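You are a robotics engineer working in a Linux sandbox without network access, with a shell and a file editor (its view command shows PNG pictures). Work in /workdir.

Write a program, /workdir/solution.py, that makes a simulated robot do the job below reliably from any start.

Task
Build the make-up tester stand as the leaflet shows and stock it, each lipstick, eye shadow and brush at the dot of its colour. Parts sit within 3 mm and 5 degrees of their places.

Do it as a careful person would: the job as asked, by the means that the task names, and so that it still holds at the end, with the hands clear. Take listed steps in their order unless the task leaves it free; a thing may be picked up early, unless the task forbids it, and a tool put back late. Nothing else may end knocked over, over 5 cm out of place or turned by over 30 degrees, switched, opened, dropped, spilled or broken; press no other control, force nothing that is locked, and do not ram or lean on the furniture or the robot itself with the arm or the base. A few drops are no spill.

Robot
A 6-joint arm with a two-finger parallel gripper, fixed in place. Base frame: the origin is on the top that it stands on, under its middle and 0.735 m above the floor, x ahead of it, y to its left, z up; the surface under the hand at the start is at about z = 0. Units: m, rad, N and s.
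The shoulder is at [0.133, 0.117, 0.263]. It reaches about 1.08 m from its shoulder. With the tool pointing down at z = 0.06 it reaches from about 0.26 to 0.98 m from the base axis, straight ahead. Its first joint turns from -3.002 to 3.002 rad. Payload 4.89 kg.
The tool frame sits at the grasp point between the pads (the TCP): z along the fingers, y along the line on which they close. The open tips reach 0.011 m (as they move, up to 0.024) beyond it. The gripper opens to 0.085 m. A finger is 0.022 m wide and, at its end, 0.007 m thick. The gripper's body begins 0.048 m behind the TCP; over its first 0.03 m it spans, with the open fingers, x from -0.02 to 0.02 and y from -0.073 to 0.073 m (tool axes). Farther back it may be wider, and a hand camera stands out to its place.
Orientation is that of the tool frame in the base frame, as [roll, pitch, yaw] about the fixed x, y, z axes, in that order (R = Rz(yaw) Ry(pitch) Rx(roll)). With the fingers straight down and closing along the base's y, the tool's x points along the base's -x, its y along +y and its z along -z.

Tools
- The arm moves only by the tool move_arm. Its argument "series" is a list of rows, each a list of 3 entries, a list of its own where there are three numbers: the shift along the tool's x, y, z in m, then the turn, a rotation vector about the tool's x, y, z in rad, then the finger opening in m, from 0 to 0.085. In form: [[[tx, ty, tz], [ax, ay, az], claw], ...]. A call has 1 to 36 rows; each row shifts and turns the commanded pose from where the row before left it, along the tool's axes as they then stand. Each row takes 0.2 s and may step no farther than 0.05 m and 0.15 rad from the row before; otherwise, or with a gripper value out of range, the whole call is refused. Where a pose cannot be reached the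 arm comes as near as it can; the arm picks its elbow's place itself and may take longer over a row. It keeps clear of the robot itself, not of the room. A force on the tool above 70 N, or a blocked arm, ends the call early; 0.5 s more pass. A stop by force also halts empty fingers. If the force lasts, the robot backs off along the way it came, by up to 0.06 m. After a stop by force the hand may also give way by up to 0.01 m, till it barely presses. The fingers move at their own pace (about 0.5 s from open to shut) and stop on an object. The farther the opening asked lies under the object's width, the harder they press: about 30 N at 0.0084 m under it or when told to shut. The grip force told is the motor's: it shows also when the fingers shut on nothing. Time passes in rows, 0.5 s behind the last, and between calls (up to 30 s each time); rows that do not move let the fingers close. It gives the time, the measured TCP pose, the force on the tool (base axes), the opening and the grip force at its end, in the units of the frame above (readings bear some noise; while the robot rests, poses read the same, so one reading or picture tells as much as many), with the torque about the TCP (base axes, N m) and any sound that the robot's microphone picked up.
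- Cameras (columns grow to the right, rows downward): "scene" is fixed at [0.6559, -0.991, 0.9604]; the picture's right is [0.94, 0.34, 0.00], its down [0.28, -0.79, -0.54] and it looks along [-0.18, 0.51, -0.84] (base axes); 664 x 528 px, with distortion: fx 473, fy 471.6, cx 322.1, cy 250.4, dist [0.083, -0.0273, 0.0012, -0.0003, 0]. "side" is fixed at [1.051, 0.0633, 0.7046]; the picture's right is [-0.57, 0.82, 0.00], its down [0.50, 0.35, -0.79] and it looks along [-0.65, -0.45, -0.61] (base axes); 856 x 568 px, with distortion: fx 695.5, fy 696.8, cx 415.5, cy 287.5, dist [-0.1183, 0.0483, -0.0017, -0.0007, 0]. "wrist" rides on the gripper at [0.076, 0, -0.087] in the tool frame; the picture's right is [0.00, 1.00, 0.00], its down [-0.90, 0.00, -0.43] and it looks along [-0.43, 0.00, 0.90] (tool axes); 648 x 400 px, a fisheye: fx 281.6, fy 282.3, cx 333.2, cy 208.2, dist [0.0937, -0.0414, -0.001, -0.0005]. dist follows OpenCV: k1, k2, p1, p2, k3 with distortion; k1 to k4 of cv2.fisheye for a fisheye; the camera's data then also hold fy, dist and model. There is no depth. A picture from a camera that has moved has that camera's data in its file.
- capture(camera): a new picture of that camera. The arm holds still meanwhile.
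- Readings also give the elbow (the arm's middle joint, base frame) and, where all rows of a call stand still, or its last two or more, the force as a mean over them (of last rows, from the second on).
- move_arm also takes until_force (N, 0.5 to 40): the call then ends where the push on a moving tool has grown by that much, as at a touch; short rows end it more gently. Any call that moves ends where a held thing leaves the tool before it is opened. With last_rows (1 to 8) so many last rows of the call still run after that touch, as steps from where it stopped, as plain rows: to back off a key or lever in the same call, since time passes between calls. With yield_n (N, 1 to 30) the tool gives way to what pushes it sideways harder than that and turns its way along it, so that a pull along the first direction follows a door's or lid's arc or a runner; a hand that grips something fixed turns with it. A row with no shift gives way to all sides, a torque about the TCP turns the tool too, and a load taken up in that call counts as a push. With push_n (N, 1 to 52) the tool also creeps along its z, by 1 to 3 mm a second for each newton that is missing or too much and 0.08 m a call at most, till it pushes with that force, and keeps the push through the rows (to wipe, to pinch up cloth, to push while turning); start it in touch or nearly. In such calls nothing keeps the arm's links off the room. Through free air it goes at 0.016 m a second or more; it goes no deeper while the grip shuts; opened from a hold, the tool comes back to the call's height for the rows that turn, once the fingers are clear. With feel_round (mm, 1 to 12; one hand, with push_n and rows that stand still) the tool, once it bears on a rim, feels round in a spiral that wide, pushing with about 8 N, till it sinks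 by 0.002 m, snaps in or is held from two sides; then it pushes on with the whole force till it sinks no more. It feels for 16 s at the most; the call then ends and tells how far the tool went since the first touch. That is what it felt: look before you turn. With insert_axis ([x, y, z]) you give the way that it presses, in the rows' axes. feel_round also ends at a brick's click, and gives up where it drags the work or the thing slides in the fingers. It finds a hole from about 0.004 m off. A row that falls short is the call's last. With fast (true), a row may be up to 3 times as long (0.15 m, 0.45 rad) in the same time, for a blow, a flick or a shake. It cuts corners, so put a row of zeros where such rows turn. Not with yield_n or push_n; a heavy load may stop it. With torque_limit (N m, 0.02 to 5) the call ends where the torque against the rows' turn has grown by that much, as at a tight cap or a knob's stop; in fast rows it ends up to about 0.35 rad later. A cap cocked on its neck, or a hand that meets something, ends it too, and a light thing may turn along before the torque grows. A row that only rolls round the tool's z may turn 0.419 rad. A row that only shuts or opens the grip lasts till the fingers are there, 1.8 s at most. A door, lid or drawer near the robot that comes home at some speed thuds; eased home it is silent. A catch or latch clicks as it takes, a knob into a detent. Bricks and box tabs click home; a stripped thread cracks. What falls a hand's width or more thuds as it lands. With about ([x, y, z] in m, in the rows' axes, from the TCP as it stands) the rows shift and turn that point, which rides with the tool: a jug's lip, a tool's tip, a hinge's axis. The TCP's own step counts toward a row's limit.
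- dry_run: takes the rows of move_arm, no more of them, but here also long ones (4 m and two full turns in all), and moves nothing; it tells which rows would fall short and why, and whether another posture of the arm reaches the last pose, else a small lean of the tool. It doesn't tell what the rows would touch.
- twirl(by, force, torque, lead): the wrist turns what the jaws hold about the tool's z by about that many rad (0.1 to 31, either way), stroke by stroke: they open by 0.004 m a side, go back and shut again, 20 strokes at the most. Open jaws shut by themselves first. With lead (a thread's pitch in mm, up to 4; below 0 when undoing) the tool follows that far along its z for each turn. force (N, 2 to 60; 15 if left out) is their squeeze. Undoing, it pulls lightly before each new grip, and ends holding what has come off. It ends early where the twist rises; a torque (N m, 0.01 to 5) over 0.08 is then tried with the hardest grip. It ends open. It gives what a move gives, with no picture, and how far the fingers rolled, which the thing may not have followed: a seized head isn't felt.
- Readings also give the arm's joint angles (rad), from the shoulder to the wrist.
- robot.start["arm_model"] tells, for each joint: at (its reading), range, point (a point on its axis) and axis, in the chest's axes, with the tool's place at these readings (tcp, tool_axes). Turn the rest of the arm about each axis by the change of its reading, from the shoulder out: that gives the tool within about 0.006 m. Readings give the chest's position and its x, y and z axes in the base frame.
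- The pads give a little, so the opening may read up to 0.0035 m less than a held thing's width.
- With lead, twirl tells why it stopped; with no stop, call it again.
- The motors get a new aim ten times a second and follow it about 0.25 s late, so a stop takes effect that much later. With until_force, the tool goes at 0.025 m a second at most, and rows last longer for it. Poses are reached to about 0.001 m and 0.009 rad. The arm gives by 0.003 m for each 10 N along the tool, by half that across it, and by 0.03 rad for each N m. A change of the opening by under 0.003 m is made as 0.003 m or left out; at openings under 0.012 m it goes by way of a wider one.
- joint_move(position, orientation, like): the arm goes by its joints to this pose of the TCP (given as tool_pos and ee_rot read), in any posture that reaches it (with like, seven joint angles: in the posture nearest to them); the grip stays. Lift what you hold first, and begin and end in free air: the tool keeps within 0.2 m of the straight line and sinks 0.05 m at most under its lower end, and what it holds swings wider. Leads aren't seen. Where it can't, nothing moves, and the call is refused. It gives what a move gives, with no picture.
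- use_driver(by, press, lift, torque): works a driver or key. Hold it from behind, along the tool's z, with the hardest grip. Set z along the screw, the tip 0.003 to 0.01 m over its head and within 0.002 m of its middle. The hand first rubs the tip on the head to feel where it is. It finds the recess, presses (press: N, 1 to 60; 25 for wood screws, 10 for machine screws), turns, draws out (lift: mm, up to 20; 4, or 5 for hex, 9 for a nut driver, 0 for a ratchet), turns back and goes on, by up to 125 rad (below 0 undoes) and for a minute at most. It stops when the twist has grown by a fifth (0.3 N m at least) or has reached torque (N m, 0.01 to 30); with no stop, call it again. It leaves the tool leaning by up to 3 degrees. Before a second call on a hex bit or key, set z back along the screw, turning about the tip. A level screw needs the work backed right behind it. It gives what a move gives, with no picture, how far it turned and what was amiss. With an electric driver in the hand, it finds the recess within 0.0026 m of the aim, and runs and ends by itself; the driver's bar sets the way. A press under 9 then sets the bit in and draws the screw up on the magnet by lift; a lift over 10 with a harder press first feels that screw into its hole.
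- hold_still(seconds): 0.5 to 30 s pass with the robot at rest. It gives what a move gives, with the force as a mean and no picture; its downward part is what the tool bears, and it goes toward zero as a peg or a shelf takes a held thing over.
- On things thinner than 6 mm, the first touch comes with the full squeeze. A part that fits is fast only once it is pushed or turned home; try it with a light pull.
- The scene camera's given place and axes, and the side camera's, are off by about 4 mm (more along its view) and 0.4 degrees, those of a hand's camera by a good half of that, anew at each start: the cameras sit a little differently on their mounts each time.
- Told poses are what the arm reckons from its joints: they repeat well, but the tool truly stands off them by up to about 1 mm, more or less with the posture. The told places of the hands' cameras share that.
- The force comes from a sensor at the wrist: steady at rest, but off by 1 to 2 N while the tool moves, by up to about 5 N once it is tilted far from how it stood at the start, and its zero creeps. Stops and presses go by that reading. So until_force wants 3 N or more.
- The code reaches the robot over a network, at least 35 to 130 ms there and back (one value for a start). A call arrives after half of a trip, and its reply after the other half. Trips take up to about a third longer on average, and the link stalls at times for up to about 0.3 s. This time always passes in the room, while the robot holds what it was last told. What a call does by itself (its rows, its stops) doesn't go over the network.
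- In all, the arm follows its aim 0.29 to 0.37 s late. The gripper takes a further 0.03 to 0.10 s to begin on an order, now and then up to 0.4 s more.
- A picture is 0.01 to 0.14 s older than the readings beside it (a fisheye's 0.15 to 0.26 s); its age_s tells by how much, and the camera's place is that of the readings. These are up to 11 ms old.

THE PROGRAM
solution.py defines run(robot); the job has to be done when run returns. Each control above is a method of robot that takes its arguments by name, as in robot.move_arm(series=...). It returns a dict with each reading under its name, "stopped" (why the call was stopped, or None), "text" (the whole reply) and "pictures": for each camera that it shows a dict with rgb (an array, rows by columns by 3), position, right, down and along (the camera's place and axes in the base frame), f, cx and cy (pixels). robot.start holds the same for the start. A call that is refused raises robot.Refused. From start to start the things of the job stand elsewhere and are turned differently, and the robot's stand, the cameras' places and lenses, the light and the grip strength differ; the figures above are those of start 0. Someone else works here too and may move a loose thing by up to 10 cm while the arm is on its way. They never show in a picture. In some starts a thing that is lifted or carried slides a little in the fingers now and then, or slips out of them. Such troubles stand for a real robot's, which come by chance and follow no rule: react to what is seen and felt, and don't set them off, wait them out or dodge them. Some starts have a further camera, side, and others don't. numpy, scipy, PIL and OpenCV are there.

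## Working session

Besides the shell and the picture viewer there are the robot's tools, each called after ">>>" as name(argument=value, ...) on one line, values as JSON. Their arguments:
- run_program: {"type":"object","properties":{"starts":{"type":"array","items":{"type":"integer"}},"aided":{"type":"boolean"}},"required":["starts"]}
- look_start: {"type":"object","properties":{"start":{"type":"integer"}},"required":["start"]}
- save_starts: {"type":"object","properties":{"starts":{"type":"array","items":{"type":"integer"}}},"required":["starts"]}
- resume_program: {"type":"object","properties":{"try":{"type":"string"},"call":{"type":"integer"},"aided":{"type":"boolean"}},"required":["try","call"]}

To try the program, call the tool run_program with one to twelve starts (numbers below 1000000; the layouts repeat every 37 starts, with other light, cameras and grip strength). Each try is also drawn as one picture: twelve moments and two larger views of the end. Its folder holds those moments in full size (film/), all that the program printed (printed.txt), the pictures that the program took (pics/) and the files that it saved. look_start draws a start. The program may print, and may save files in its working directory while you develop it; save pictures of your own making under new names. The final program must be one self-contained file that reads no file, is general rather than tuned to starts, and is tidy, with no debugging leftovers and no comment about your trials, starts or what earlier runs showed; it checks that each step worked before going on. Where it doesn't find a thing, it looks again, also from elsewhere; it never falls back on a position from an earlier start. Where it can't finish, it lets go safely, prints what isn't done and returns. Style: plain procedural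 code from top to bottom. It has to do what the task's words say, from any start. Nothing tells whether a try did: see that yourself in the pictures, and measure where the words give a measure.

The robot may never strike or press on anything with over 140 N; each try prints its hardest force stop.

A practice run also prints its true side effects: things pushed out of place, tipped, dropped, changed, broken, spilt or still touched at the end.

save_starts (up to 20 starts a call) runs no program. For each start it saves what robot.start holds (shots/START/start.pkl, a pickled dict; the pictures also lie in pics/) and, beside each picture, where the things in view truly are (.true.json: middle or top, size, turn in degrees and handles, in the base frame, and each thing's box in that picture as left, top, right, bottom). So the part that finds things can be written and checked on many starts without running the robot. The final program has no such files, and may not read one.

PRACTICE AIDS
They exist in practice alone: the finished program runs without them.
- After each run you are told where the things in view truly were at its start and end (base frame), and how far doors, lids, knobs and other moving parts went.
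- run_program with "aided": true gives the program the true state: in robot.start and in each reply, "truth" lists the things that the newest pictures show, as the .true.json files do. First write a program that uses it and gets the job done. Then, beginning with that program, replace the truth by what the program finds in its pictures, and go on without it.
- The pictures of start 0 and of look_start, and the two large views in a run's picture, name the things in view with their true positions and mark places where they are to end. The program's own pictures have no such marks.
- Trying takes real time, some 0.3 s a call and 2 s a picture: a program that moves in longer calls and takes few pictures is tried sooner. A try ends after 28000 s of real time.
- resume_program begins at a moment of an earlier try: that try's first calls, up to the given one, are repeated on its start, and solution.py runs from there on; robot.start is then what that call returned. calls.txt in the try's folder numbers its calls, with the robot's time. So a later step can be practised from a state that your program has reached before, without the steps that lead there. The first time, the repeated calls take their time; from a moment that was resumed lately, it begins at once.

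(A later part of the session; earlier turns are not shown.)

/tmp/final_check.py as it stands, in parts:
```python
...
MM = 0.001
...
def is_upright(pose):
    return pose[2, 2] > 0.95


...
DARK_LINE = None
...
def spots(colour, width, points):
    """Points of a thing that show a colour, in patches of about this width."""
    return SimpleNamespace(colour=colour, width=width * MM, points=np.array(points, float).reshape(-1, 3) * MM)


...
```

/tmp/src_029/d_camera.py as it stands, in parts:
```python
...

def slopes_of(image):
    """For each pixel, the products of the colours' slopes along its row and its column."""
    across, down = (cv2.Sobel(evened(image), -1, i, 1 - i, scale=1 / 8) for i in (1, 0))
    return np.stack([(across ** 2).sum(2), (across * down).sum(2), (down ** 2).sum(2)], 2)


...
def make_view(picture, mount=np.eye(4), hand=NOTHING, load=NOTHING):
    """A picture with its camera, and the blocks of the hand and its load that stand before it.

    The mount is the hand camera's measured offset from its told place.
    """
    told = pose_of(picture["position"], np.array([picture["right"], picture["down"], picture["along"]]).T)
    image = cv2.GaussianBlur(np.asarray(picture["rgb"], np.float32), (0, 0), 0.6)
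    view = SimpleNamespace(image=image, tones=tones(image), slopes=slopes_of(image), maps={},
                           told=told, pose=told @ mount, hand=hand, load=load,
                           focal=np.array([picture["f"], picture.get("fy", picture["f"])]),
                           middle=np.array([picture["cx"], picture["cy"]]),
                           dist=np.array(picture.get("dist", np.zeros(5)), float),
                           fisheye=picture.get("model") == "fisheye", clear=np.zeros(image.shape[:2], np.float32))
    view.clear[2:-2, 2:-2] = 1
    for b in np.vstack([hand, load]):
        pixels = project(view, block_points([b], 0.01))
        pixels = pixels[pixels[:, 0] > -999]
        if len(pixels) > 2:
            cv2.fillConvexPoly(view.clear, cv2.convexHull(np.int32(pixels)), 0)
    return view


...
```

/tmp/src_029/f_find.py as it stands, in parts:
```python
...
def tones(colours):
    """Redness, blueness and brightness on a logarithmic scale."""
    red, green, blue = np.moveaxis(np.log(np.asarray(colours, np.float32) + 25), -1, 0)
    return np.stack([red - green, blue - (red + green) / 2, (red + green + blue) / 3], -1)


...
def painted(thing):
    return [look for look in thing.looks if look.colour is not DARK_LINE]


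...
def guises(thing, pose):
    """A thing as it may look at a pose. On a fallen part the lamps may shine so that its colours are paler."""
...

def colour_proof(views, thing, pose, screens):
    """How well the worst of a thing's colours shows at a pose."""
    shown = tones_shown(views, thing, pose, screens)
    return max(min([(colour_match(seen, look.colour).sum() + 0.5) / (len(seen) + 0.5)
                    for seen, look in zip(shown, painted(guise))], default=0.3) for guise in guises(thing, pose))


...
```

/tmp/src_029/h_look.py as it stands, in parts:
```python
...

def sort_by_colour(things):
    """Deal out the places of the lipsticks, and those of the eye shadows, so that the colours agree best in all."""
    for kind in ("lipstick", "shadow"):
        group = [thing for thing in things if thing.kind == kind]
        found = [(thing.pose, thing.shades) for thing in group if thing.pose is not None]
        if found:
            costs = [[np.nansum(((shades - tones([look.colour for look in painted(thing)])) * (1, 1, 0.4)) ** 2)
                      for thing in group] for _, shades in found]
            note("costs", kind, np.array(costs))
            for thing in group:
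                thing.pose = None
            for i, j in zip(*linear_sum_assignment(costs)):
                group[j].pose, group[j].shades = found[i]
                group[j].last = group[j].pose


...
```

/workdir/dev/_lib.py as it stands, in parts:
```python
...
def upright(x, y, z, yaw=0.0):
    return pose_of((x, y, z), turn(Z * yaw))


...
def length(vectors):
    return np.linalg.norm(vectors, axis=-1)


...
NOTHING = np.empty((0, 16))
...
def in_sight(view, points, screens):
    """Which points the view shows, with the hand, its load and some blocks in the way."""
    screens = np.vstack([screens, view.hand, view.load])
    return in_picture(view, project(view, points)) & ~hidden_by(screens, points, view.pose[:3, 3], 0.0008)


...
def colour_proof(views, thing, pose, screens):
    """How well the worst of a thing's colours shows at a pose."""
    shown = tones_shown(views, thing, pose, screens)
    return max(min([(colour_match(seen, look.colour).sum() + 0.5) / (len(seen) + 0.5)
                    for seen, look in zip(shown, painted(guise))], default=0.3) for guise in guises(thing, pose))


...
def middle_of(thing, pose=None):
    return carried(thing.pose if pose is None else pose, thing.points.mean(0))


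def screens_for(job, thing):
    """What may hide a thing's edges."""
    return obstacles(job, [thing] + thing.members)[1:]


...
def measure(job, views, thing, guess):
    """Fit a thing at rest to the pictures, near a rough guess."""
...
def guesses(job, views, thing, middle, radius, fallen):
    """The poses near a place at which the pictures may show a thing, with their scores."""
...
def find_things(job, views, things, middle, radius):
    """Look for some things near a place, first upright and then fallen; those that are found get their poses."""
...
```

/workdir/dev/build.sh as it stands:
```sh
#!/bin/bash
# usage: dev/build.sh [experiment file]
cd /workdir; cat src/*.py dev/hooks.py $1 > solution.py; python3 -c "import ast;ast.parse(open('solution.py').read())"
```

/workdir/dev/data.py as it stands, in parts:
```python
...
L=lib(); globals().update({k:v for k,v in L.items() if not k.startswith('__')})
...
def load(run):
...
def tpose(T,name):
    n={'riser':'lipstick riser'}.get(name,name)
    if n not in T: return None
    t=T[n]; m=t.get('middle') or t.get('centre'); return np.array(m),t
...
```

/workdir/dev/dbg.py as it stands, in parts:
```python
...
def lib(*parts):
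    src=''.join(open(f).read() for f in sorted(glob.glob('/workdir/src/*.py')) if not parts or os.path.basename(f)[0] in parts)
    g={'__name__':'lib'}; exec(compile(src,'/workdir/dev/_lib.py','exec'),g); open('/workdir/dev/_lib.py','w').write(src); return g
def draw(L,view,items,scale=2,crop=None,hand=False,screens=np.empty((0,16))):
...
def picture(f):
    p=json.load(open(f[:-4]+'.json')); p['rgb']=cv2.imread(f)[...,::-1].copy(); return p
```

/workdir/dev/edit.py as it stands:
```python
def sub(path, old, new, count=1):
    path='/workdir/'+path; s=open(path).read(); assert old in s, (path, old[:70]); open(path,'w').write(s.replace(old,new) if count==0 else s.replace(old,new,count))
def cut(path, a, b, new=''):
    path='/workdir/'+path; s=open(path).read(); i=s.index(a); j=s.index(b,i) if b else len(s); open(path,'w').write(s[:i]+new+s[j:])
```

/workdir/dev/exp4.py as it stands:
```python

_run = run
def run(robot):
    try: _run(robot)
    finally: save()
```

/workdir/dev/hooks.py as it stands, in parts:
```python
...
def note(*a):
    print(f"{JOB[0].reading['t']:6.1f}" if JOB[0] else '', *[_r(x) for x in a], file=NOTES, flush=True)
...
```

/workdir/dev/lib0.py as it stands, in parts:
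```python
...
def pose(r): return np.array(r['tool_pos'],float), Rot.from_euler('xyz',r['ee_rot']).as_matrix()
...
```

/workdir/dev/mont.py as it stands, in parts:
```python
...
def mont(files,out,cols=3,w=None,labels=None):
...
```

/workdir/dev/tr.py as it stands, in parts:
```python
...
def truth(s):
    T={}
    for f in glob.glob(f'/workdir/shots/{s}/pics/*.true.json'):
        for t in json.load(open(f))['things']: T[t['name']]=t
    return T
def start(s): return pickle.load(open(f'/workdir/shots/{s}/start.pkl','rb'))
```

```bash
cd /workdir/dev; cat > ex4.py <<'E'
# replay of survey visits under tone variants and extra exposure
from data import *
import data, multiprocessing as mp
cv2.setNumThreads(1)
orig=L['make_view']
def toned(rgb,clear,mode):
    im=rgb.astype(np.float32); top=im.max(2); share=(top[(clear>0)&(top>12)]>250).mean()
    if mode=='none' or share<=.5: return im
    p=2*share
    if mode=='pure': return 255*(1-(1-im/255)**(1/p))
    if mode=='soft': return 262*(1-(1-im/262)**(1/p))
    if mode=='softn': f=lambda c:1-(1-c/260)**(1/(1+1.3*(p-1))); return 255*f(im)/f(255)
    if mode=='gamma': return 255*(im/255)**p
def views_for(run,gain,mode):
    job,D,V=load(run); N=[l for l in open(f'/workdir/runs/{run}/notes.txt') if ' visit ' in l]
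    P=sorted(glob.glob(f'/workdir/runs/{run}/pics/*_wrist.png'))[1:]; out=[]; rng=np.random.default_rng(0)
    for l in N:
        t=float(l.split()[0]); place=np.array(eval(l.split('visit')[1])); ii=[i for i,e in enumerate(D['log']) if e['t']>t+.1][:3]
        if any(D['log'][i]['done'] for i in ii): break
        vs=[]
        for i in ii:
            v=V[i]; p=picture(P[i]); p['position']=D['log'][i]['place']; rgb=p['rgb'].astype(np.float32)
            if gain!=1: rgb=np.clip(np.minimum(rgb*gain,255)+rng.normal(0,2,rgb.shape),0,255)
            p['rgb']=toned(rgb,v.clear,mode); vs.append(orig(p,job.mount,v.hand,v.load))
        out.append((place,vs))
    return job,D,out
def one(a):
    run,gain,mode=a; job,D,vis=views_for(run,gain,mode); s=int(run.split('start')[1]); T=truth(s%37); res=[]
    ref={n:p for n,p in [e for e in D['log'] if not e['done']][-1]['poses'].items()}
    for k,(place,vs) in enumerate(vis[:12]):
        for t in job.parts: t.pose=t.last=None; t.holder=NOTHING
        tp={t.name:(tpose(T,t.name)[0] if tpose(T,t.name) and t.kind!='riser' else None if ref[t.name] is None else middle_of(t,ref[t.name])) for t in job.parts}
        near=[n for n,p in tp.items() if p is not None and np.abs((p-place)[:2]).max()<.2 and sum(in_sight(v,p[None],NOTHING)[0] for v in vs)>=2]
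        if len(near)<4: continue
        find_things(job,vs,job.parts,place,.24)
        miss=[n for n in near if [t for t in job.parts if t.name==n][0].pose is None]
        wrong=[t.name for t in job.parts if t.pose is not None and tp[t.name] is not None and length((middle_of(t)-tp[t.name])[:2])>.012 and not(t.kind=='post' and min(length((middle_of(t)-tp[n])[:2]) for n in('left post','right post'))<.012)]
        res.append((len(near),miss,wrong))
    return a,res
if __name__=='__main__':
    runs=sorted(r.split('/')[-1] for x in sys.argv[1].split(',') for r in glob.glob('/workdir/runs/'+x+'*'))
    for gain in map(float,sys.argv[2].split(',')):
      for mode in sys.argv[3].split(','):
        with mp.Pool(2) as p: R=p.map(one,[(r,gain,mode) for r in runs],1)
        print(gain,mode,'near',sum(x[0] for _,r in R for x in r),'miss',sum(len(x[1]) for _,r in R for x in r),'wrong',sum(len(x[2]) for _,r in R for x in r))
        sh=lambda l:','.join(n.split()[0] for n in l)
        print('   ',*[f"{a[0][-3:]}:{sh(x[1])}/{sh(x[2])}" for a,r in R for x in r if x[1] or x[2]],flush=True)
E
export OMP_NUM_THREADS=1 OPENBLAS_NUM_THREADS=1; time python3 ex4.py 031 1 none,pure,soft,softn,gamma
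```

```text
1.0 none near 215 miss 9 wrong 10
    121:red/beige,orange 121:red/beige,orange 121:right/ 121:mirror/ 369:red,teal/beige,orange,blue 369:orange/beige 369:red/beige,orange 369:header/
1.0 pure near 215 miss 7 wrong 0
    121:right,header/ 121:mirror/ 369:beige/ 369:beige/ 369:beige/ 369:right/
1.0 soft near 215 miss 6 wrong 1
    121:right,header/ 121:mirror/ 343:/yellow 369:beige/ 369:beige/ 369:right/
1.0 softn near 215 miss 7 wrong 0
    121:right,header/ 121:mirror/ 369:beige/ 369:beige/ 369:beige/ 369:right/
Still running in the background as job /tmp/bash_jobs.1000/9d43a77e4d01 (pid 3779).
```

```bash
cd /workdir/dev; kill -- -$(cat /tmp/bash_jobs.1000/9d43a77e4d01/pid); cat > ex5.py <<'E'
from ex4 import *
ims=[];lab=[]
for run in sys.argv[1].split(','):
  for mode in sys.argv[2].split(','):
    job,D,vis=views_for(run,1,mode); s=int(run.split('start')[1]); T=truth(s%37)
    t=[t for t in job.parts if t.name==sys.argv[3]][0]; m=tpose(T,t.name)[0]; pose=upright(*m[:2],m[2]-.036)
    for k,(place,vs) in enumerate(vis[:12]):
        if np.abs((m-place)[:2]).max()>.2: continue
        fit=measure(job,vs,t,pose); sc=screens_for(job,t)
        g=guesses(job,vs,t,place,.24,False)
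        nt(run,mode,k,'share',fit.share,'sup',fit.support,'proof',colour_proof(vs,t,fit.pose,sc),'off',(fit.pose-pose)[:3,3]*1000,[(round(float(a),2),int(1000*length((b-pose)[:2,3]))) for a,b in g])
        if mode==sys.argv[2].split(',')[-1]:
            for v in vs: ims.append(draw(L,v,[(t.shape,fit.pose)],4,(240,240))); lab.append(f'{run[-3:]} {k}')
mont(ims,'/workdir/v/a.png',6,None,lab)
E
python3 ex5.py 031_start369,031_start121 none,softn,pure "beige lipstick"
```

```text
031_start369 none 0 share 0.411 sup 0.411 proof 0.299 off [-0.143  0.286  1.446] [(0.58, 52), (0.4, 147), (0.39, 4), (0.33, 27)]
031_start369 none 2 share 0.495 sup 0.495 proof 0.321 off [0.234 0.286 1.273] [(0.51, 151), (0.5, 58), (0.38, 150)]
031_start369 none 4 share 0.419 sup 0.375 proof 0.416 off [ 0.362  0.291 -0.466] [(0.54, 4), (0.51, 54), (0.41, 281), (0.36, 131)]
031_start369 none 5 share 0.493 sup 0.452 proof 0.426 off [ 0.567 -0.03   1.714] [(0.51, 58), (0.48, 151), (0.37, 269), (0.35, 5)]
031_start369 softn 0 share 0.535 sup 0.535 proof 0.307 off [-0.317 -0.032  2.025] [(0.38, 67), (0.33, 56), (0.29, 144), (0.28, 62)]
031_start369 softn 2 share 0.567 sup 0.567 proof 0.195 off [0.152 0.239 1.153] [(0.45, 62), (0.41, 156), (0.32, 157), (0.3, 312)]
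031_start369 softn 4 share 0.514 sup 0.46 proof 0.32 off [-0.08  -0.106  0.673] [(0.34, 52), (0.33, 134), (0.32, 51), (0.32, 7)]
031_start369 softn 5 share 0.579 sup 0.531 proof 0.299 off [0.161 0.314 0.464] [(0.41, 269), (0.35, 271), (0.34, 270), (0.33, 156)]
031_start369 pure 0 share 0.532 sup 0.532 proof 0.329 off [-0.301  0.014  2.063] [(0.41, 67), (0.34, 59), (0.33, 63), (0.29, 144)]
031_start369 pure 2 share 0.574 sup 0.574 proof 0.216 off [0.172 0.234 1.065] [(0.46, 62), (0.43, 156), (0.32, 312), (0.32, 157)]
031_start369 pure 4 share 0.538 sup 0.48 proof 0.307 off [-0.126 -0.026  0.766] [(0.36, 52), (0.35, 51), (0.35, 7), (0.27, 266)]
031_start369 pure 5 share 0.591 sup 0.541 proof 0.309 off [0.123 0.302 0.378] [(0.43, 269), (0.36, 270), (0.34, 156)]
031_start121 none 0 share 0.443 sup 0.443 proof 0.46 off [-1.087  0.382  1.617] [(0.6, 78), (0.49, 193), (0.41, 3)]
031_start121 none 2 share 0.463 sup 0.463 proof 0.305 off [0.304 0.661 1.28 ] [(0.53, 80), (0.43, 5), (0.25, 394)]
031_start121 none 4 share 0.375 sup 0.375 proof 0.434 off [-0.288  0.625  0.999] [(0.62, 80), (0.46, 195), (0.46, 3), (0.4, 103)]
031_start121 none 7 share 0.535 sup 0.417 proof 0.498 off [-0.436  2.084 -0.753] [(0.55, 2), (0.22, 290), (0.21, 302)]
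031_start121 none 10 share 0.55 sup 0.55 proof 0.51 off [-1.113  0.371 -0.052] [(0.55, 79), (0.45, 195), (0.4, 6), (0.35, 92)]
031_start121 softn 0 share 0.569 sup 0.569 proof 0.65 off [-0.769  0.229  0.996] [(0.54, 3), (0.41, 81), (0.37, 194), (0.36, 76)]
031_start121 softn 2 share 0.635 sup 0.635 proof 0.251 off [0.058 0.475 1.546] [(0.45, 81), (0.35, 5), (0.35, 76), (0.29, 355)]
031_start121 softn 4 share 0.529 sup 0.529 proof 0.546 off [-0.42   0.176  0.077] [(0.46, 3), (0.44, 83), (0.4, 70), (0.36, 189)]
031_start121 softn 7 share 0.609 sup 0.475 proof 0.466 off [-0.517  1.649 -0.729] [(0.45, 4), (0.34, 12), (0.28, 89), (0.24, 335)]
031_start121 softn 10 share 0.586 sup 0.586 proof 0.561 off [-1.026  0.448  0.202] [(0.48, 83), (0.46, 5), (0.31, 193)]
031_start121 pure 0 share 0.58 sup 0.58 proof 0.715 off [-0.744  0.253  0.984] [(0.57, 3), (0.42, 80), (0.38, 194), (0.37, 76)]
031_start121 pure 2 share 0.622 sup 0.622 proof 0.267 off [0.235 0.451 1.527] [(0.49, 81), (0.37, 5), (0.37, 76), (0.3, 358)]
031_start121 pure 4 share 0.56 sup 0.56 proof 0.574 off [-0.619  0.11   0.083] [(0.48, 3), (0.46, 83), (0.42, 70), (0.36, 189)]
031_start121 pure 7 share 0.633 sup 0.494 proof 0.512 off [-0.521  1.568 -0.68 ] [(0.48, 4), (0.36, 13), (0.28, 89), (0.25, 334)]
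031_start121 pure 10 share 0.6 sup 0.6 proof 0.576 off [-0.966  0.453  0.288] [(0.49, 5), (0.48, 83), (0.32, 193)]
```

View /workdir/v/a.png

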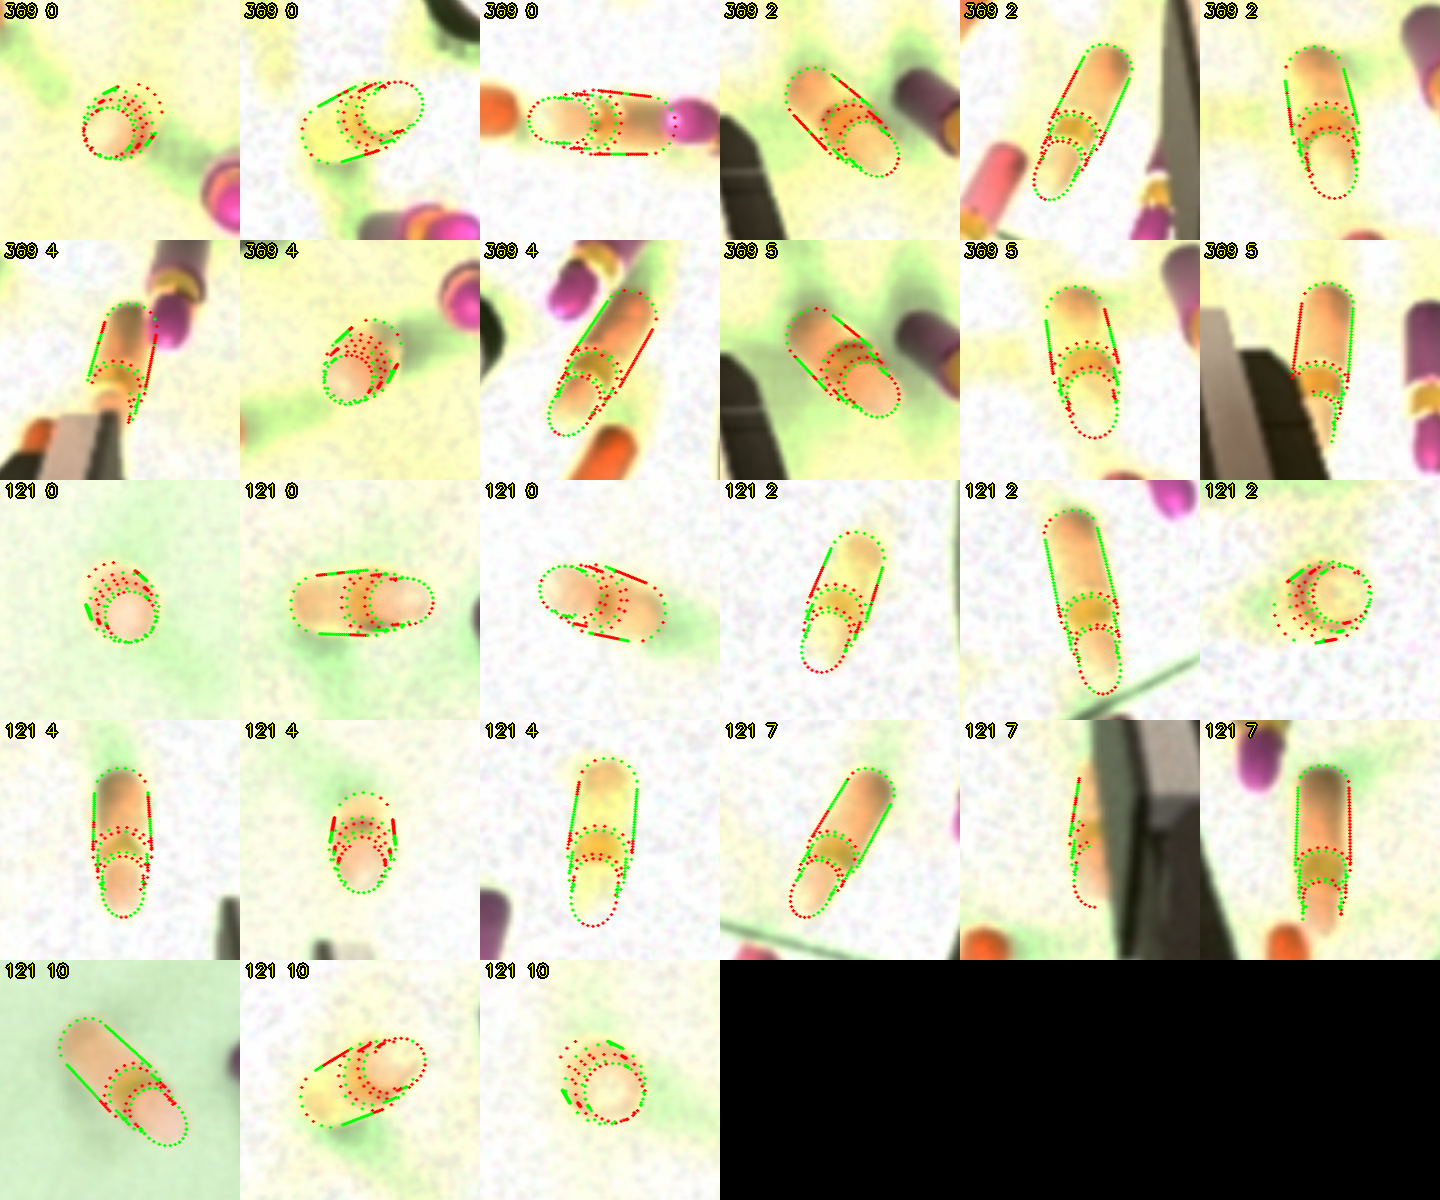

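```bash
cd /workdir/dev; grep -n "guises" ../src/*.py; python3 - <<'E'
from data import *
r=[]
for run in ['031_start121','031_start369','031_start343','029_start111','031_start353']:
    job,D,V=load(run)
    for i in range(0,len(D['log']),5):
        v=V[i]; top=picture(v.file)['rgb'].max(2)
        r.append([(top[(v.clear>0)&(top>12)]>250).mean()]+[(top[top>k]>250).mean() for k in (60,90,120)]); del V[i]
r=np.array(r); r=r[r[:,0]>.4]
print(len(r),np.round((r[:,1:]-r[:,:1]).mean(0),3),np.round((r[:,1:]-r[:,:1]).std(0),3))
for s in (369,343,9,0):
    print(s,{k:(p['rgb'].dtype,round(float((p['rgb'].max(2)[p['rgb'].max(2)>90]>250).mean()),2)) for k,p in start(s)['pictures'].items()})
import glob
print(sorted([(round(float((p['rgb'].max(2)[p['rgb'].max(2)>90]>250).mean()),2),int(d.split('/')[-1]),k) for d in glob.glob('/workdir/shots/*') for k,p in start(int(d.split('/')[-1]))['pictures'].items() if k!='wrist'])[-10:])
E
```

```text
../src/f_find.py:121:def guises(thing, pose):
../src/f_find.py:134:                    for seen, look in zip(shown, painted(guise))], default=0.3) for guise in guises(thing, pose))
../src/h_look.py:101:    return [guess for rest in rests for guise in guises(thing, rest)
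120 [-0.062 -0.015  0.02 ] [0.035 0.027 0.025]
369 {'scene': (dtype('uint8'), 0.0), 'wrist': (dtype('uint8'), 0.8), 'side': (dtype('uint8'), 0.22)}
343 {'scene': (dtype('uint8'), 0.03), 'wrist': (dtype('uint8'), 0.73), 'side': (dtype('uint8'), 0.28)}
9 {'scene': (dtype('uint8'), 0.4), 'wrist': (dtype('uint8'), 0.77), 'side': (dtype('uint8'), 0.08)}
0 {'scene': (dtype('uint8'), 0.2), 'wrist': (dtype('uint8'), 0.0), 'side': (dtype('uint8'), 0.16)}
[(0.41, 24, 'side'), (0.42, 361, 'side'), (0.46, 311, 'side'), (0.48, 326, 'side'), (0.49, 316, 'side'), (0.5, 17, 'side'), (0.5, 360, 'scene'), (0.54, 394, 'side'), (0.55, 342, 'side'), (0.64, 23, 'side')]
```

```bash
cd /workdir/dev; python3 - <<'E'
from edit import *
sub('src/d_camera.py','''def slopes_of(image):''','''def paled(colours, power):
    """Colours as they show in more light (a power over 1) or in less."""
    return 255 - 255 * (1 - np.asarray(colours, np.float32) / 255) ** power


def toned_down(rgb):
    """A picture as it is; if more than half of it is burnt out, with its colours as strong as in the usual light."""
    image = np.asarray(rgb, np.float32)
    brightest = image.max(2)
    burnt = (brightest > 250).sum() / max(1, (brightest > 100).sum())
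    power = 1 / (1 + 2.6 * max(0.0, float(burnt) - 0.5))
    return paled(0.98 * image, power) * (255 / paled(0.98 * 255, power))


def slopes_of(image):''')
sub('src/d_camera.py','''cv2.GaussianBlur(np.asarray(picture["rgb"], np.float32), (0, 0), 0.6)''','''cv2.GaussianBlur(toned_down(picture["rgb"]), (0, 0), 0.6)''')
cut('src/f_find.py','def guises(thing, pose):','def colour_proof','''def guises(thing):
    """A thing as it may look. One that was lost or is hard to find may be in a glare that makes its colours paler."""
    looks = [spots(tuple(paled(look.colour, 1.8)), look.width / MM, look.points / MM) for look in painted(thing)]
    looks += [look for look in thing.looks if look.colour is DARK_LINE]
    return [thing] + [SimpleNamespace(**{**vars(thing), "looks": looks})] * thing.lost


''')
sub('src/f_find.py','guises(thing, pose))','guises(thing))')
sub('src/h_look.py','guises(thing, rest)','guises(thing)')
cut('src/h_look.py','def sort_by_colour(things):','            note("costs"','''def colour_costs(shades, things, power):
    """How far the tones seen at some places are from each thing's, if the light makes all paler or darker alike."""
    wanted = tones(paled([[look.colour for look in painted(thing)] for thing in things], power))
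    errors = (np.array(shades)[:, None] - wanted) * (1, 1, 0.4)
    return np.nansum(errors ** 2, (2, 3)) + 0.2 * abs(np.log(power)) / len(shades)


def sort_by_colour(things):
    """Deal out the places of the lipsticks, and those of the eye shadows, so that the colours agree best in all."""
    for kind in ("lipstick", "shadow"):
        group = [thing for thing in things if thing.kind == kind]
        found = [(thing.pose, thing.shades) for thing in group if thing.pose is not None]
        if found:
            tables = [colour_costs([shades for _, shades in found], group, power) for power in (0.7, 1, 1.35, 1.8)]
            costs = min(tables, key=lambda table: table[linear_sum_assignment(table)].sum())
''')
E
python3 final.py /tmp/final_check.py; grep -n "lost" ../src/*.py | cut -c1-170
export OMP_NUM_THREADS=1 OPENBLAS_NUM_THREADS=1; time python3 ex4.py 031 1 none
```

```text
unused ['run'] 2083 lines
../src/c_things.py:37:                           members=[], shades=None, failed_grips=[], lost=False, done=False, seen=False)
../src/f_find.py:122:    """A thing as it may look. One that was lost or is hard to find may be in a glare that makes its colours paler."""
../src/f_find.py:125:    return [thing] + [SimpleNamespace(**{**vars(thing), "looks": looks})] * thing.lost
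../src/h_look.py:67:    lean = 0.04 if thing.lost else 0.015 if thing.kind in HOLDERS or not is_upright(guess) else 0.003
../src/h_look.py:87:    if thing.kind in HOLDERS and is_upright(pose) and not (thing.done or thing.lost):
../src/h_look.py:97:    if thing.lost:
../src/h_look.py:107:    if not thing.lost or thing.kind not in HOLDERS or is_upright(pose):
../src/h_look.py:148:    """Whether edges and colours show a thing well enough. That a part lies fallen takes more, unless it was lost."""
../src/h_look.py:151:    share = 0.44 if is_upright(fit.pose) else 0.5 if thing.lost else 0.62
../src/h_look.py:152:    colours = 0.08 if thing.lost and fit.share > 0.75 and not is_upright(fit.pose) else 0.25
../src/h_look.py:337:            part.lost |= part.pose is None
../src/i_grip.py:26:    most = 135 if thing.lost else 90
../src/i_grip.py:28:    heights += (34, 22, 10) * (thing.lost and thing.kind in ("post", "brush"))
../src/j_work.py:129:    part.pose, part.lost = None, True
../src/j_work.py:283:    part.last, part.pose, part.lost = job.hand @ job.hold, None, True
../src/j_work.py:342:    seat, part.done, part.lost = seat_of(job, part), False, True
../src/j_work.py:361:            if part.pose is not None and part.kind in BARS and part.lost:
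1.0 none near 215 miss 6 wrong 0
    121:right,header/ 121:mirror/ 369:beige/ 369:beige/ 369:right/
real	2m14.687s
user	3m32.427s
sys	0m3.764s
```

```bash
cd /workdir/dev; python3 - <<'E'
from edit import *
cut('src/f_find.py','def guises(thing):','def colour_proof','''def guises(thing, pose):
    """A thing as it may look at a pose. If it has fallen or has never shown, a glare may make its colours paler."""
    if not thing.lost or is_upright(pose) and thing.shades is not None:
        return [thing]
    looks = [spots(tuple(paled(look.colour, 1.8)), look.width / MM, look.points / MM) for look in painted(thing)]
    looks += [look for look in thing.looks if look.colour is DARK_LINE]
    return [thing, SimpleNamespace(**{**vars(thing), "looks": looks})]


''')
sub('src/f_find.py','guises(thing))','guises(thing, pose))')
sub('src/h_look.py','guises(thing)','guises(thing, rest)')
sub('src/h_look.py','''                thing.pose = None
            for i, j''','''                thing.pose = thing.shades = None
            for i, j''')
sub('dev/dbg.py',"glob.glob('/workdir/src/*.py')","glob.glob(os.environ.get('SRC','/workdir/src')+'/*.py')")
sub('dev/ex4.py',"t.holder=NOTHING\n","t.holder=NOTHING; t.shades=None; t.lost=False\n")
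sub('dev/ex4.py',"        miss=[","        for t in job.parts: t.lost=t.pose is None and t.name in near\n        if os.environ.get('AGAIN'): find_things(job,vs,[t for t in job.parts if t.lost],place,.24); sort_by_colour(job.parts)\n        miss=[")
E
python3 final.py /tmp/final_check.py
export OMP_NUM_THREADS=1 OPENBLAS_NUM_THREADS=1; (AGAIN=1 python3 ex4.py 031 1 none; AGAIN=1 python3 ex4.py 029 1,1.3,1.6 none; echo old; SRC=/tmp/src_029 AGAIN=1 python3 ex4.py 029 1,1.3,1.6 none) > /tmp/ex4.out 2>&1; cat /tmp/ex4.out
```

```text
unused ['run'] 2085 lines
Still running in the background as job /tmp/bash_jobs.1000/9471251501ea (pid 4006).
```

```bash
cd /workdir; grep -vE "sight|confirm|host|costs" runs/031_start353/notes.txt | awk '$1>195 && $1<480' | cut -c1-190 | head -60; grep -E "sight pink" runs/031_start353/notes.txt | awk '$1>200' | head -8
```

```text
 198.1 plan pink lipstick 0.0594 0.0 [0.0, 0.0, 43.3934] 0.032 at [655.9821, 286.1643, 3.736] [0.0008, 0.0004]
 206.4 grip None [0.2158, 0.1176, -0.1705] 0.0176 25.0 [0.2, -0.2, 2.0]
 208.3 lifted 0.0176 -1.6
 210.0 STOPPED stopped in row 5: the held thing left the tool; the commanded pose is now the measured one
 210.0 DROP pink lipstick [0.6331, 0.214, 0.1011]
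 211.4 visit [0.6322, 0.2163, 0.0]
 222.7 detour False
 222.7 no plan
 222.7 visit [0.6035, 0.2625, 0.0]
 239.7 detour False
 239.7 no plan
 239.7 visit [0.6032, 0.2629, 0.0]
 257.2 detour False
 257.2 no plan
 257.2 visit [0.6034, 0.2624, 0.0]
 274.9 detour False
 274.9 no plan
 274.9 visit [0.6032, 0.2625, 0.0]
 292.6 detour False
 292.6 no plan
 292.6 ===== orange lipstick
 302.3 plan orange lipstick 0.047 0.0 [0.0, 0.0, 43.3934] 0.032 at [756.3377, 276.8463, 3.8191] [0.0002, -0.0002]
 310.7 grip None [0.2429, 0.4983, 0.1123] 0.0176 29.0 [0.5, -0.3, 1.2]
 312.7 lifted 0.0176 -1.2
 318.5 hold [-0.08, -0.3, 0.01, 0.01, 0.03, -0.0, 0.62, 0.44] [-0.22, -0.26, 0.0, 0.02, 0.2, -0.0, 0.63, 0.44]
 324.1 touch 4 True [-0.4026, -0.3875, -0.1736] [0.0, 0.5, 1.3] [0.02, 0.05, 0.03]
 331.7 sits? orange lipstick [0.1232, -0.0444, -0.0658] 0.058 0.6285 0.5628 0.4533
 331.7 ===== red lipstick
 340.1 plan red lipstick 0.0427 0.0 [0.0, 0.0, 43.3934] 0.032 at [613.3544, 241.862, 3.6928] [0.002, -0.0008]
 346.4 grip stopped in row 3: the force on the tool changed by as much as was asked; the commanded pose now lies on the row's line, as far along as the tool got [0.7459, -0.2258, -3.3127] 0.
 349.9 visit [0.6129, 0.2423, 0.0]
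 371.2 plan red lipstick 0.6065 15.0 [-0.0, -3.9841, 46.8689] 0.032 at [613.6277, 242.2288, 2.446] [-0.0091, -0.0018]
 379.4 grip None [-0.5961, 0.2954, 0.055] 0.0179 25.7 [-1.1, 0.9, 0.6]
 381.3 lifted 0.0179 -1.3
 386.1 hold [-0.39, -0.01, 0.0, 0.0, 0.03, -0.0, 0.51, 0.39] [0.7, 0.28, 0.04, 0.02, 0.43, -0.0, 0.59, 0.45]
 391.2 touch 4 True [-0.477, 0.654, 10.8431] [-0.8, 1.7, -0.7] [-0.16, -0.05, 0.02]
 392.8 touch 12 True [0.2974, -0.2687, -1.5558] [-1.6, 2.3, 1.2] [-0.18, -0.05, 0.04]
 400.6 sits? red lipstick [0.4344, -0.0954, 0.0835] 0.2009 0.8132 0.6185 0.5116
 400.6 ===== purple lipstick
 408.7 plan purple lipstick 0.0413 0.0 [0.0, 0.0, 43.3934] 0.032 at [657.1561, 177.5229, 2.5637] [-0.0006, -0.0019]
 417.0 grip None [-0.0715, 0.3602, -0.1423] 0.0179 25.6 [-0.1, 0.5, 0.3]
 418.9 lifted 0.0179 -1.3
 422.8 hold [0.23, 0.01, 0.0, -0.0, -0.02, 0.0, 0.49, 0.35] [0.37, -0.23, 0.03, 0.02, 1.21, -0.0, 0.57, 0.41]
 427.8 touch 4 True [0.6157, 0.3006, 10.4665] [-0.1, 0.7, -0.2] [-0.08, 0.06, 0.01]
 429.3 touch 12 True [0.1916, 0.2873, -1.3349] [0.0, 0.2, 2.2] [-0.04, 0.0, 0.03]
 436.9 sits? purple lipstick [0.3752, 0.4218, -0.3285] 0.0385 0.5096 0.6581 0.5305
 436.9 ===== brown lipstick
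 448.0 plan brown lipstick 0.0749 0.0 [0.0, 0.0, 43.3934] 0.032 at [715.5016, 392.4165, -0.2371] [-0.0022, 0.0017]
 456.4 grip None [-0.0944, -0.6889, -0.0425] 0.0176 25.6 [-0.1, -0.2, 0.4]
 458.3 lifted 0.0176 -0.6
 463.5 hold [0.2, 0.1, 0.01, 0.03, 0.07, 0.0, 0.69, 0.49] [-0.39, 0.04, 0.01, -0.0, 0.77, 0.0, 0.7, 0.49]
 469.0 touch 4 True [0.2157, 0.1551, -0.1216] [-0.1, 0.7, 1.1] [-0.11, -0.08, 0.01]
 476.6 sits? brown lipstick [0.5417, -0.0266, -0.1158] 0.0219 0.5378 0.6414 0.517
 476.6 ===== pink lipstick
 222.7 sight pink lipstick [0.6029, 0.2562, 0.0382] 0.9999 0.363 0.2095 0.3148 0.2732
 222.7 sight pink lipstick [0.5914, 0.2635, 0.0384] 0.9995 0.3616 0.0918 0.3128 0.3121
 222.7 sight pink lipstick [0.6168, 0.2453, 0.0387] 0.9984 0.3481 1.0 0.4515 0.2105
 222.7 sight pink lipstick [0.6034, 0.2623, 0.0181] 0.0622 0.5578 0.4052 0.7617 0.7265
 222.7 sight pink lipstick [0.5825, 0.2642, 0.0114] -0.0007 0.4335 0.3456 0.331 0.3233
 222.7 sight pink lipstick [0.595, 0.2628, 0.0103] -0.0017 0.4045 0.3908 0.3044 0.2973
 222.7 sight pink lipstick [0.606, 0.2626, 0.0137] 0.0025 0.4391 0.4391 0.383 0.3714
 222.7 sight pink lipstick [0.6032, 0.2618, 0.0167] 0.046 0.4265 0.3496 0.6487 0.6062
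```

```bash
cat /tmp/ex4.out; cd /workdir; diff -r /tmp/src_029 src
```

```text
1.0 none near 215 miss 2 wrong 0
    121:mirror/ 369:beige/
1.0 none near 241 miss 2 wrong 0
    105:right,mirror/
1.3 none near 241 miss 14 wrong 4
    101:orange/ 103:beige/ 103:blush/ 104:beige,green/ 105:mirror/right 106:beige,pink/ 107:beige,green/ 111:beige,green/yellow,grey 136:/right 136:beige,purple/
1.6 none near 241 miss 57 wrong 14
    101:beige,pink,orange,green/ 101:mirror,header/ 102:beige,pink/ 103:beige,pink,red/orange 104:beige,pink,orange/ 104:mirror,header,eye,blush/ 105:mirror,header/right 105:beige/ 105:header/ 106:beige,pink,red,teal,green,yellow/orange,blue 107:beige,pink,orange,blue/ 107:header/ 107:header/ 108:beige,orange/ 109:/header 109:beige,pink,orange/ 110:beige,pink,orange,blue,green/yellow,grey 110:eye/ 111:header,eye/ 111:beige,pink,red,teal,green/orange,blue,yellow,grey 136:/right,mirror 136:beige,pink,red,purple,brown/orange
old
1.0 none near 241 miss 2 wrong 0
    105:right,mirror/
1.3 none near 241 miss 23 wrong 17
    101:beige/ 103:red/beige,orange 104:header,eye/ 105:mirror/right 105:header/ 106:beige,pink,red,purple,teal,green/orange,blue 109:header/ 109:red,teal/beige,orange,blue 110:pink,orange/beige 111:header/ 111:pink,red,purple,teal,green/beige,orange,blue,yellow,grey 136:/right 136:/beige,orange
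1.6 none near 241 miss 94 wrong 31
    101:beige,pink,red,blue,green/orange 101:right,mirror,header,blush/ 102:pink,red/beige,orange 102:header/ 103:orange,red,purple,teal/beige,pink,blue 103:header,blush/ 104:beige,pink,red,teal/orange,blue 104:right,mirror,header,eye,blush/ 105:mirror,header,eye,blush,bronzer/right 105:pink,red,green/beige,orange,blue,yellow,grey 105:right,mirror,header/ 106:right,header/ 106:beige,orange,red,purple,blue,teal,green,yellow,grey/pink 107:pink,red,teal/beige,orange,blue 107:header/ 107:header,eye,bronzer/ 108:pink,red/beige,orange 108:mirror,header,eye,blush/ 109:header/ 109:beige,pink,red,teal/orange,blue,green 110:beige,pink,red,teal,green/orange,blue,yellow,grey 110:header,eye,blush/ 111:right,header,eye,blush,bronzer/ 111:pink,orange,red,purple,blue,teal,green/beige,grey 136:mirror,header,eye,blush/right 136:beige,pink,red/orange
diff -r /tmp/src_029/d_camera.py src/d_camera.py
8a9,22
> def paled(colours, power):
>     """Colours as they show in more light (a power over 1) or in less."""
>     return 255 - 255 * (1 - np.asarray(colours, np.float32) / 255) ** power
> 
> 
> def toned_down(rgb):
>     """A picture as it is; if more than half of it is burnt out, with its colours as strong as in the usual light."""
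>     image = np.asarray(rgb, np.float32)
>     brightest = image.max(2)
>     burnt = (brightest > 250).sum() / max(1, (brightest > 100).sum())
>     power = 1 / (1 + 2.6 * max(0.0, float(burnt) - 0.5))
>     return paled(0.98 * image, power) * (255 / paled(0.98 * 255, power))
> 
> 
26c40
<     image = cv2.GaussianBlur(np.asarray(picture["rgb"], np.float32), (0, 0), 0.6)
---
>     image = cv2.GaussianBlur(toned_down(picture["rgb"]), (0, 0), 0.6)
diff -r /tmp/src_029/f_find.py src/f_find.py
122,123c122,123
<     """A thing as it may look at a pose. On a fallen part the lamps may shine so that its colours are paler."""
<     if is_upright(pose) or not thing.lost:
---
>     """A thing as it may look at a pose. If it has fallen or has never shown, a glare may make its colours paler."""
>     if not thing.lost or is_upright(pose) and thing.shades is not None:
125,126c125,126
<     looks = [spots(tuple(255 - 255 * (1 - np.array(look.colour) / 255) ** 1.8), look.width / MM, look.points / MM)
<              for look in painted(thing)]
---
>     looks = [spots(tuple(paled(look.colour, 1.8)), look.width / MM, look.points / MM) for look in painted(thing)]
>     looks += [look for look in thing.looks if look.colour is DARK_LINE]
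diff -r /tmp/src_029/h_look.py src/h_look.py
119a120,126
> def colour_costs(shades, things, power):
>     """How far the tones seen at some places are from each thing's, if the light makes all paler or darker alike."""
>     wanted = tones(paled([[look.colour for look in painted(thing)] for thing in things], power))
>     errors = (np.array(shades)[:, None] - wanted) * (1, 1, 0.4)
>     return np.nansum(errors ** 2, (2, 3)) + 0.2 * abs(np.log(power)) / len(shades)
> 
> 
126,127c133,134
<             costs = [[np.nansum(((shades - tones([look.colour for look in painted(thing)])) * (1, 1, 0.4)) ** 2)
<                       for thing in group] for _, shades in found]
---
>             tables = [colour_costs([shades for _, shades in found], group, power) for power in (0.7, 1, 1.35, 1.8)]
>             costs = min(tables, key=lambda table: table[linear_sum_assignment(table)].sum())
130c137
<                 thing.pose = None
---
>                 thing.pose = thing.shades = None
```

```bash
df -h /workdir | tail -1; du -sh /workdir/shots /workdir/runs; cd /workdir; dev/build.sh dev/exp4.py; cat dev/cam.py | head -30
```

```text
/dev/vda        252G  4.1G   78G   5% /
459M	/workdir/shots
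2.0G	/workdir/runs
import numpy as np, cv2, pickle
def project(c,P):
    P=np.asarray(P,float); d=P-c['position']
    x,y,z=d@c['right'],d@c['down'],d@c['along']
    k=c['dist']
    if c['model']=='fisheye':
        r=np.hypot(x,y); t=np.arctan2(r,z); t2=t*t
        s=t*(1+t2*(k[0]+t2*(k[1]+t2*(k[2]+t2*k[3]))))/np.maximum(r,1e-12)
        u,v=x*s,y*s
        u=np.where(t>1.3,1e3,u)
    else:
        x,y=x/z,y/z; r2=x*x+y*y; s=1+r2*(k[0]+r2*(k[1]+r2*k[4]))
        u=x*s+2*k[2]*x*y+k[3]*(r2+2*x*x); v=y*s+k[2]*(r2+2*y*y)+2*k[3]*x*y
    return np.stack([c['f']*u+c['cx'],c['fy']*v+c['cy']],-1)
def ray(c,uv):
    uv=np.asarray(uv,float); sh=uv.shape[:-1]
    K=np.array([[c['f'],0,c['cx']],[0,c['fy'],c['cy']],[0,0,1]])
    if c['model']=='fisheye': x=cv2.fisheye.undistortPoints(uv.reshape(-1,1,2),K,np.array(c['dist']))
    else: x=cv2.undistortPoints(uv.reshape(-1,1,2),K,np.array(c['dist']))
    x=x.reshape(sh+(2,))
    v=x[...,:1]*c['right']+x[...,1:]*c['down']+c['along']
    return v/np.linalg.norm(v,axis=-1,keepdims=True)
def onz(c,uv,z):
    v=ray(c,uv); return c['position']+v*((z-c['position'][2])/v[...,2:])
def tri(obs):
    A=np.zeros((3,3));B=np.zeros(3)
    for c,uv in obs:
        v=ray(c,uv);M=np.eye(3)-np.outer(v,v);A+=M;B+=M@c['position']
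    return np.linalg.solve(A,B)
def plane(c,o,a,b,w,h,res):
```

>>> save_starts(starts=[500,501,502,503,504,505,506,507,508,509,510,511,512,513,514,515,516,517,518,519])

```text
shots/500: start.pkl, pics/000_scene.true.json, pics/000_wrist.true.json, pics/000_side.true.json
shots/501: start.pkl, pics/000_scene.true.json, pics/000_wrist.true.json, pics/000_side.true.json
shots/502: start.pkl, pics/000_scene.true.json, pics/000_wrist.true.json, pics/000_side.true.json
shots/503: start.pkl, pics/000_scene.true.json, pics/000_wrist.true.json, pics/000_side.true.json
shots/504: start.pkl, pics/000_scene.true.json, pics/000_wrist.true.json, pics/000_side.true.json
shots/505: start.pkl, pics/000_scene.true.json, pics/000_wrist.true.json, pics/000_side.true.json
start 506: the simulator could not run this start; take another
shots/507: start.pkl, pics/000_scene.true.json, pics/000_wrist.true.json, pics/000_side.true.json
shots/508: start.pkl, pics/000_scene.true.json, pics/000_wrist.true.json, pics/000_side.true.json
shots/509: start.pkl, pics/000_scene.true.json, pics/000_wrist.true.json, pics/000_side.true.json
shots/510: start.pkl, pics/000_scene.true.json, pics/000_wrist.true.json, pics/000_side.true.json
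shots/511: start.pkl, pics/000_scene.true.json, pics/000_wrist.true.json, pics/000_side.true.json
shots/512: start.pkl, pics/000_scene.true.json, pics/000_wrist.true.json, pics/000_side.true.json
shots/513: start.pkl, pics/000_scene.true.json, pics/000_wrist.true.json, pics/000_side.true.json
shots/514: start.pkl, pics/000_scene.true.json, pics/000_wrist.true.json, pics/000_side.true.json
shots/515: start.pkl, pics/000_scene.true.json, pics/000_wrist.true.json, pics/000_side.true.json
shots/516: start.pkl, pics/000_scene.true.json, pics/000_wrist.true.json, pics/000_side.true.json
shots/517: start.pkl, pics/000_scene.true.json, pics/000_wrist.true.json, pics/000_side.true.json
shots/518: start.pkl, pics/000_scene.true.json, pics/000_wrist.true.json, pics/000_side.true.json
shots/519: start.pkl, pics/000_scene.true.json, pics/000_wrist.true.json, pics/000_side.true.json
```

>>> save_starts(starts=[520,521,522,523,524,525,526,527,528,529,530,531,532,533,534,535,536,537,538,539])

```text
shots/520: start.pkl, pics/000_scene.true.json, pics/000_wrist.true.json, pics/000_side.true.json
shots/521: start.pkl, pics/000_scene.true.json, pics/000_wrist.true.json, pics/000_side.true.json
shots/522: start.pkl, pics/000_scene.true.json, pics/000_wrist.true.json, pics/000_side.true.json
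shots/523: start.pkl, pics/000_scene.true.json, pics/000_wrist.true.json, pics/000_side.true.json
shots/524: start.pkl, pics/000_scene.true.json, pics/000_wrist.true.json, pics/000_side.true.json
shots/525: start.pkl, pics/000_scene.true.json, pics/000_wrist.true.json, pics/000_side.true.json
shots/526: start.pkl, pics/000_scene.true.json, pics/000_wrist.true.json, pics/000_side.true.json
shots/527: start.pkl, pics/000_scene.true.json, pics/000_wrist.true.json, pics/000_side.true.json
shots/528: start.pkl, pics/000_scene.true.json, pics/000_wrist.true.json, pics/000_side.true.json
shots/529: start.pkl, pics/000_scene.true.json, pics/000_wrist.true.json, pics/000_side.true.json
shots/530: start.pkl, pics/000_scene.true.json, pics/000_wrist.true.json, pics/000_side.true.json
shots/531: start.pkl, pics/000_scene.true.json, pics/000_wrist.true.json, pics/000_side.true.json
shots/532: start.pkl, pics/000_scene.true.json, pics/000_wrist.true.json, pics/000_side.true.json
shots/533: start.pkl, pics/000_scene.true.json, pics/000_wrist.true.json, pics/000_side.true.json
shots/534: start.pkl, pics/000_scene.true.json, pics/000_wrist.true.json, pics/000_side.true.json
shots/535: start.pkl, pics/000_scene.true.json, pics/000_wrist.true.json, pics/000_side.true.json
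shots/536: start.pkl, pics/000_scene.true.json, pics/000_wrist.true.json, pics/000_side.true.json
shots/537: start.pkl, pics/000_scene.true.json, pics/000_wrist.true.json, pics/000_side.true.json
shots/538: start.pkl, pics/000_scene.true.json, pics/000_wrist.true.json, pics/000_side.true.json
shots/539: start.pkl, pics/000_scene.true.json, pics/000_wrist.true.json, pics/000_side.true.json
```

>>> save_starts(starts=[540,541,542,543,544,545,546,547,548,549,550,551,552,553,554,555,556,557,558,559])

```text
shots/540: start.pkl, pics/000_scene.true.json, pics/000_wrist.true.json, pics/000_side.true.json
shots/541: start.pkl, pics/000_scene.true.json, pics/000_wrist.true.json, pics/000_side.true.json
shots/542: start.pkl, pics/000_scene.true.json, pics/000_wrist.true.json, pics/000_side.true.json
shots/543: start.pkl, pics/000_scene.true.json, pics/000_wrist.true.json, pics/000_side.true.json
shots/544: start.pkl, pics/000_scene.true.json, pics/000_wrist.true.json, pics/000_side.true.json
shots/545: start.pkl, pics/000_scene.true.json, pics/000_wrist.true.json, pics/000_side.true.json
shots/546: start.pkl, pics/000_scene.true.json, pics/000_wrist.true.json, pics/000_side.true.json
shots/547: start.pkl, pics/000_scene.true.json, pics/000_wrist.true.json, pics/000_side.true.json
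shots/548: start.pkl, pics/000_scene.true.json, pics/000_wrist.true.json, pics/000_side.true.json
shots/549: start.pkl, pics/000_scene.true.json, pics/000_wrist.true.json, pics/000_side.true.json
shots/550: start.pkl, pics/000_scene.true.json, pics/000_wrist.true.json, pics/000_side.true.json
shots/551: start.pkl, pics/000_scene.true.json, pics/000_wrist.true.json, pics/000_side.true.json
shots/552: start.pkl, pics/000_scene.true.json, pics/000_wrist.true.json, pics/000_side.true.json
shots/553: start.pkl, pics/000_scene.true.json, pics/000_wrist.true.json, pics/000_side.true.json
shots/554: start.pkl, pics/000_scene.true.json, pics/000_wrist.true.json, pics/000_side.true.json
shots/555: start.pkl, pics/000_scene.true.json, pics/000_wrist.true.json, pics/000_side.true.json
shots/556: start.pkl, pics/000_scene.true.json, pics/000_wrist.true.json, pics/000_side.true.json
shots/557: start.pkl, pics/000_scene.true.json, pics/000_wrist.true.json, pics/000_side.true.json
shots/558: start.pkl, pics/000_scene.true.json, pics/000_wrist.true.json, pics/000_side.true.json
shots/559: start.pkl, pics/000_scene.true.json, pics/000_wrist.true.json, pics/000_side.true.json
```

>>> save_starts(starts=[560,561,562,563,564,565,566,567,568,569,570,571,572,573,574,575,576,577,578,579])

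```text
shots/560: start.pkl, pics/000_scene.true.json, pics/000_wrist.true.json, pics/000_side.true.json
shots/561: start.pkl, pics/000_scene.true.json, pics/000_wrist.true.json, pics/000_side.true.json
shots/562: start.pkl, pics/000_scene.true.json, pics/000_wrist.true.json, pics/000_side.true.json
shots/563: start.pkl, pics/000_scene.true.json, pics/000_wrist.true.json, pics/000_side.true.json
shots/564: start.pkl, pics/000_scene.true.json, pics/000_wrist.true.json, pics/000_side.true.json
shots/565: start.pkl, pics/000_scene.true.json, pics/000_wrist.true.json, pics/000_side.true.json
shots/566: start.pkl, pics/000_scene.true.json, pics/000_wrist.true.json, pics/000_side.true.json
shots/567: start.pkl, pics/000_scene.true.json, pics/000_wrist.true.json, pics/000_side.true.json
shots/568: start.pkl, pics/000_scene.true.json, pics/000_wrist.true.json, pics/000_side.true.json
shots/569: start.pkl, pics/000_scene.true.json, pics/000_wrist.true.json, pics/000_side.true.json
shots/570: start.pkl, pics/000_scene.true.json, pics/000_wrist.true.json, pics/000_side.true.json
shots/571: start.pkl, pics/000_scene.true.json, pics/000_wrist.true.json, pics/000_side.true.json
shots/572: start.pkl, pics/000_scene.true.json, pics/000_wrist.true.json, pics/000_side.true.json
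shots/573: start.pkl, pics/000_scene.true.json, pics/000_wrist.true.json, pics/000_side.true.json
shots/574: start.pkl, pics/000_scene.true.json, pics/000_wrist.true.json, pics/000_side.true.json
shots/575: start.pkl, pics/000_scene.true.json, pics/000_wrist.true.json, pics/000_side.true.json
shots/576: start.pkl, pics/000_scene.true.json, pics/000_wrist.true.json, pics/000_side.true.json
shots/577: start.pkl, pics/000_scene.true.json, pics/000_wrist.true.json, pics/000_side.true.json
shots/578: start.pkl, pics/000_scene.true.json, pics/000_wrist.true.json, pics/000_side.true.json
shots/579: start.pkl, pics/000_scene.true.json, pics/000_wrist.true.json, pics/000_side.true.json
```

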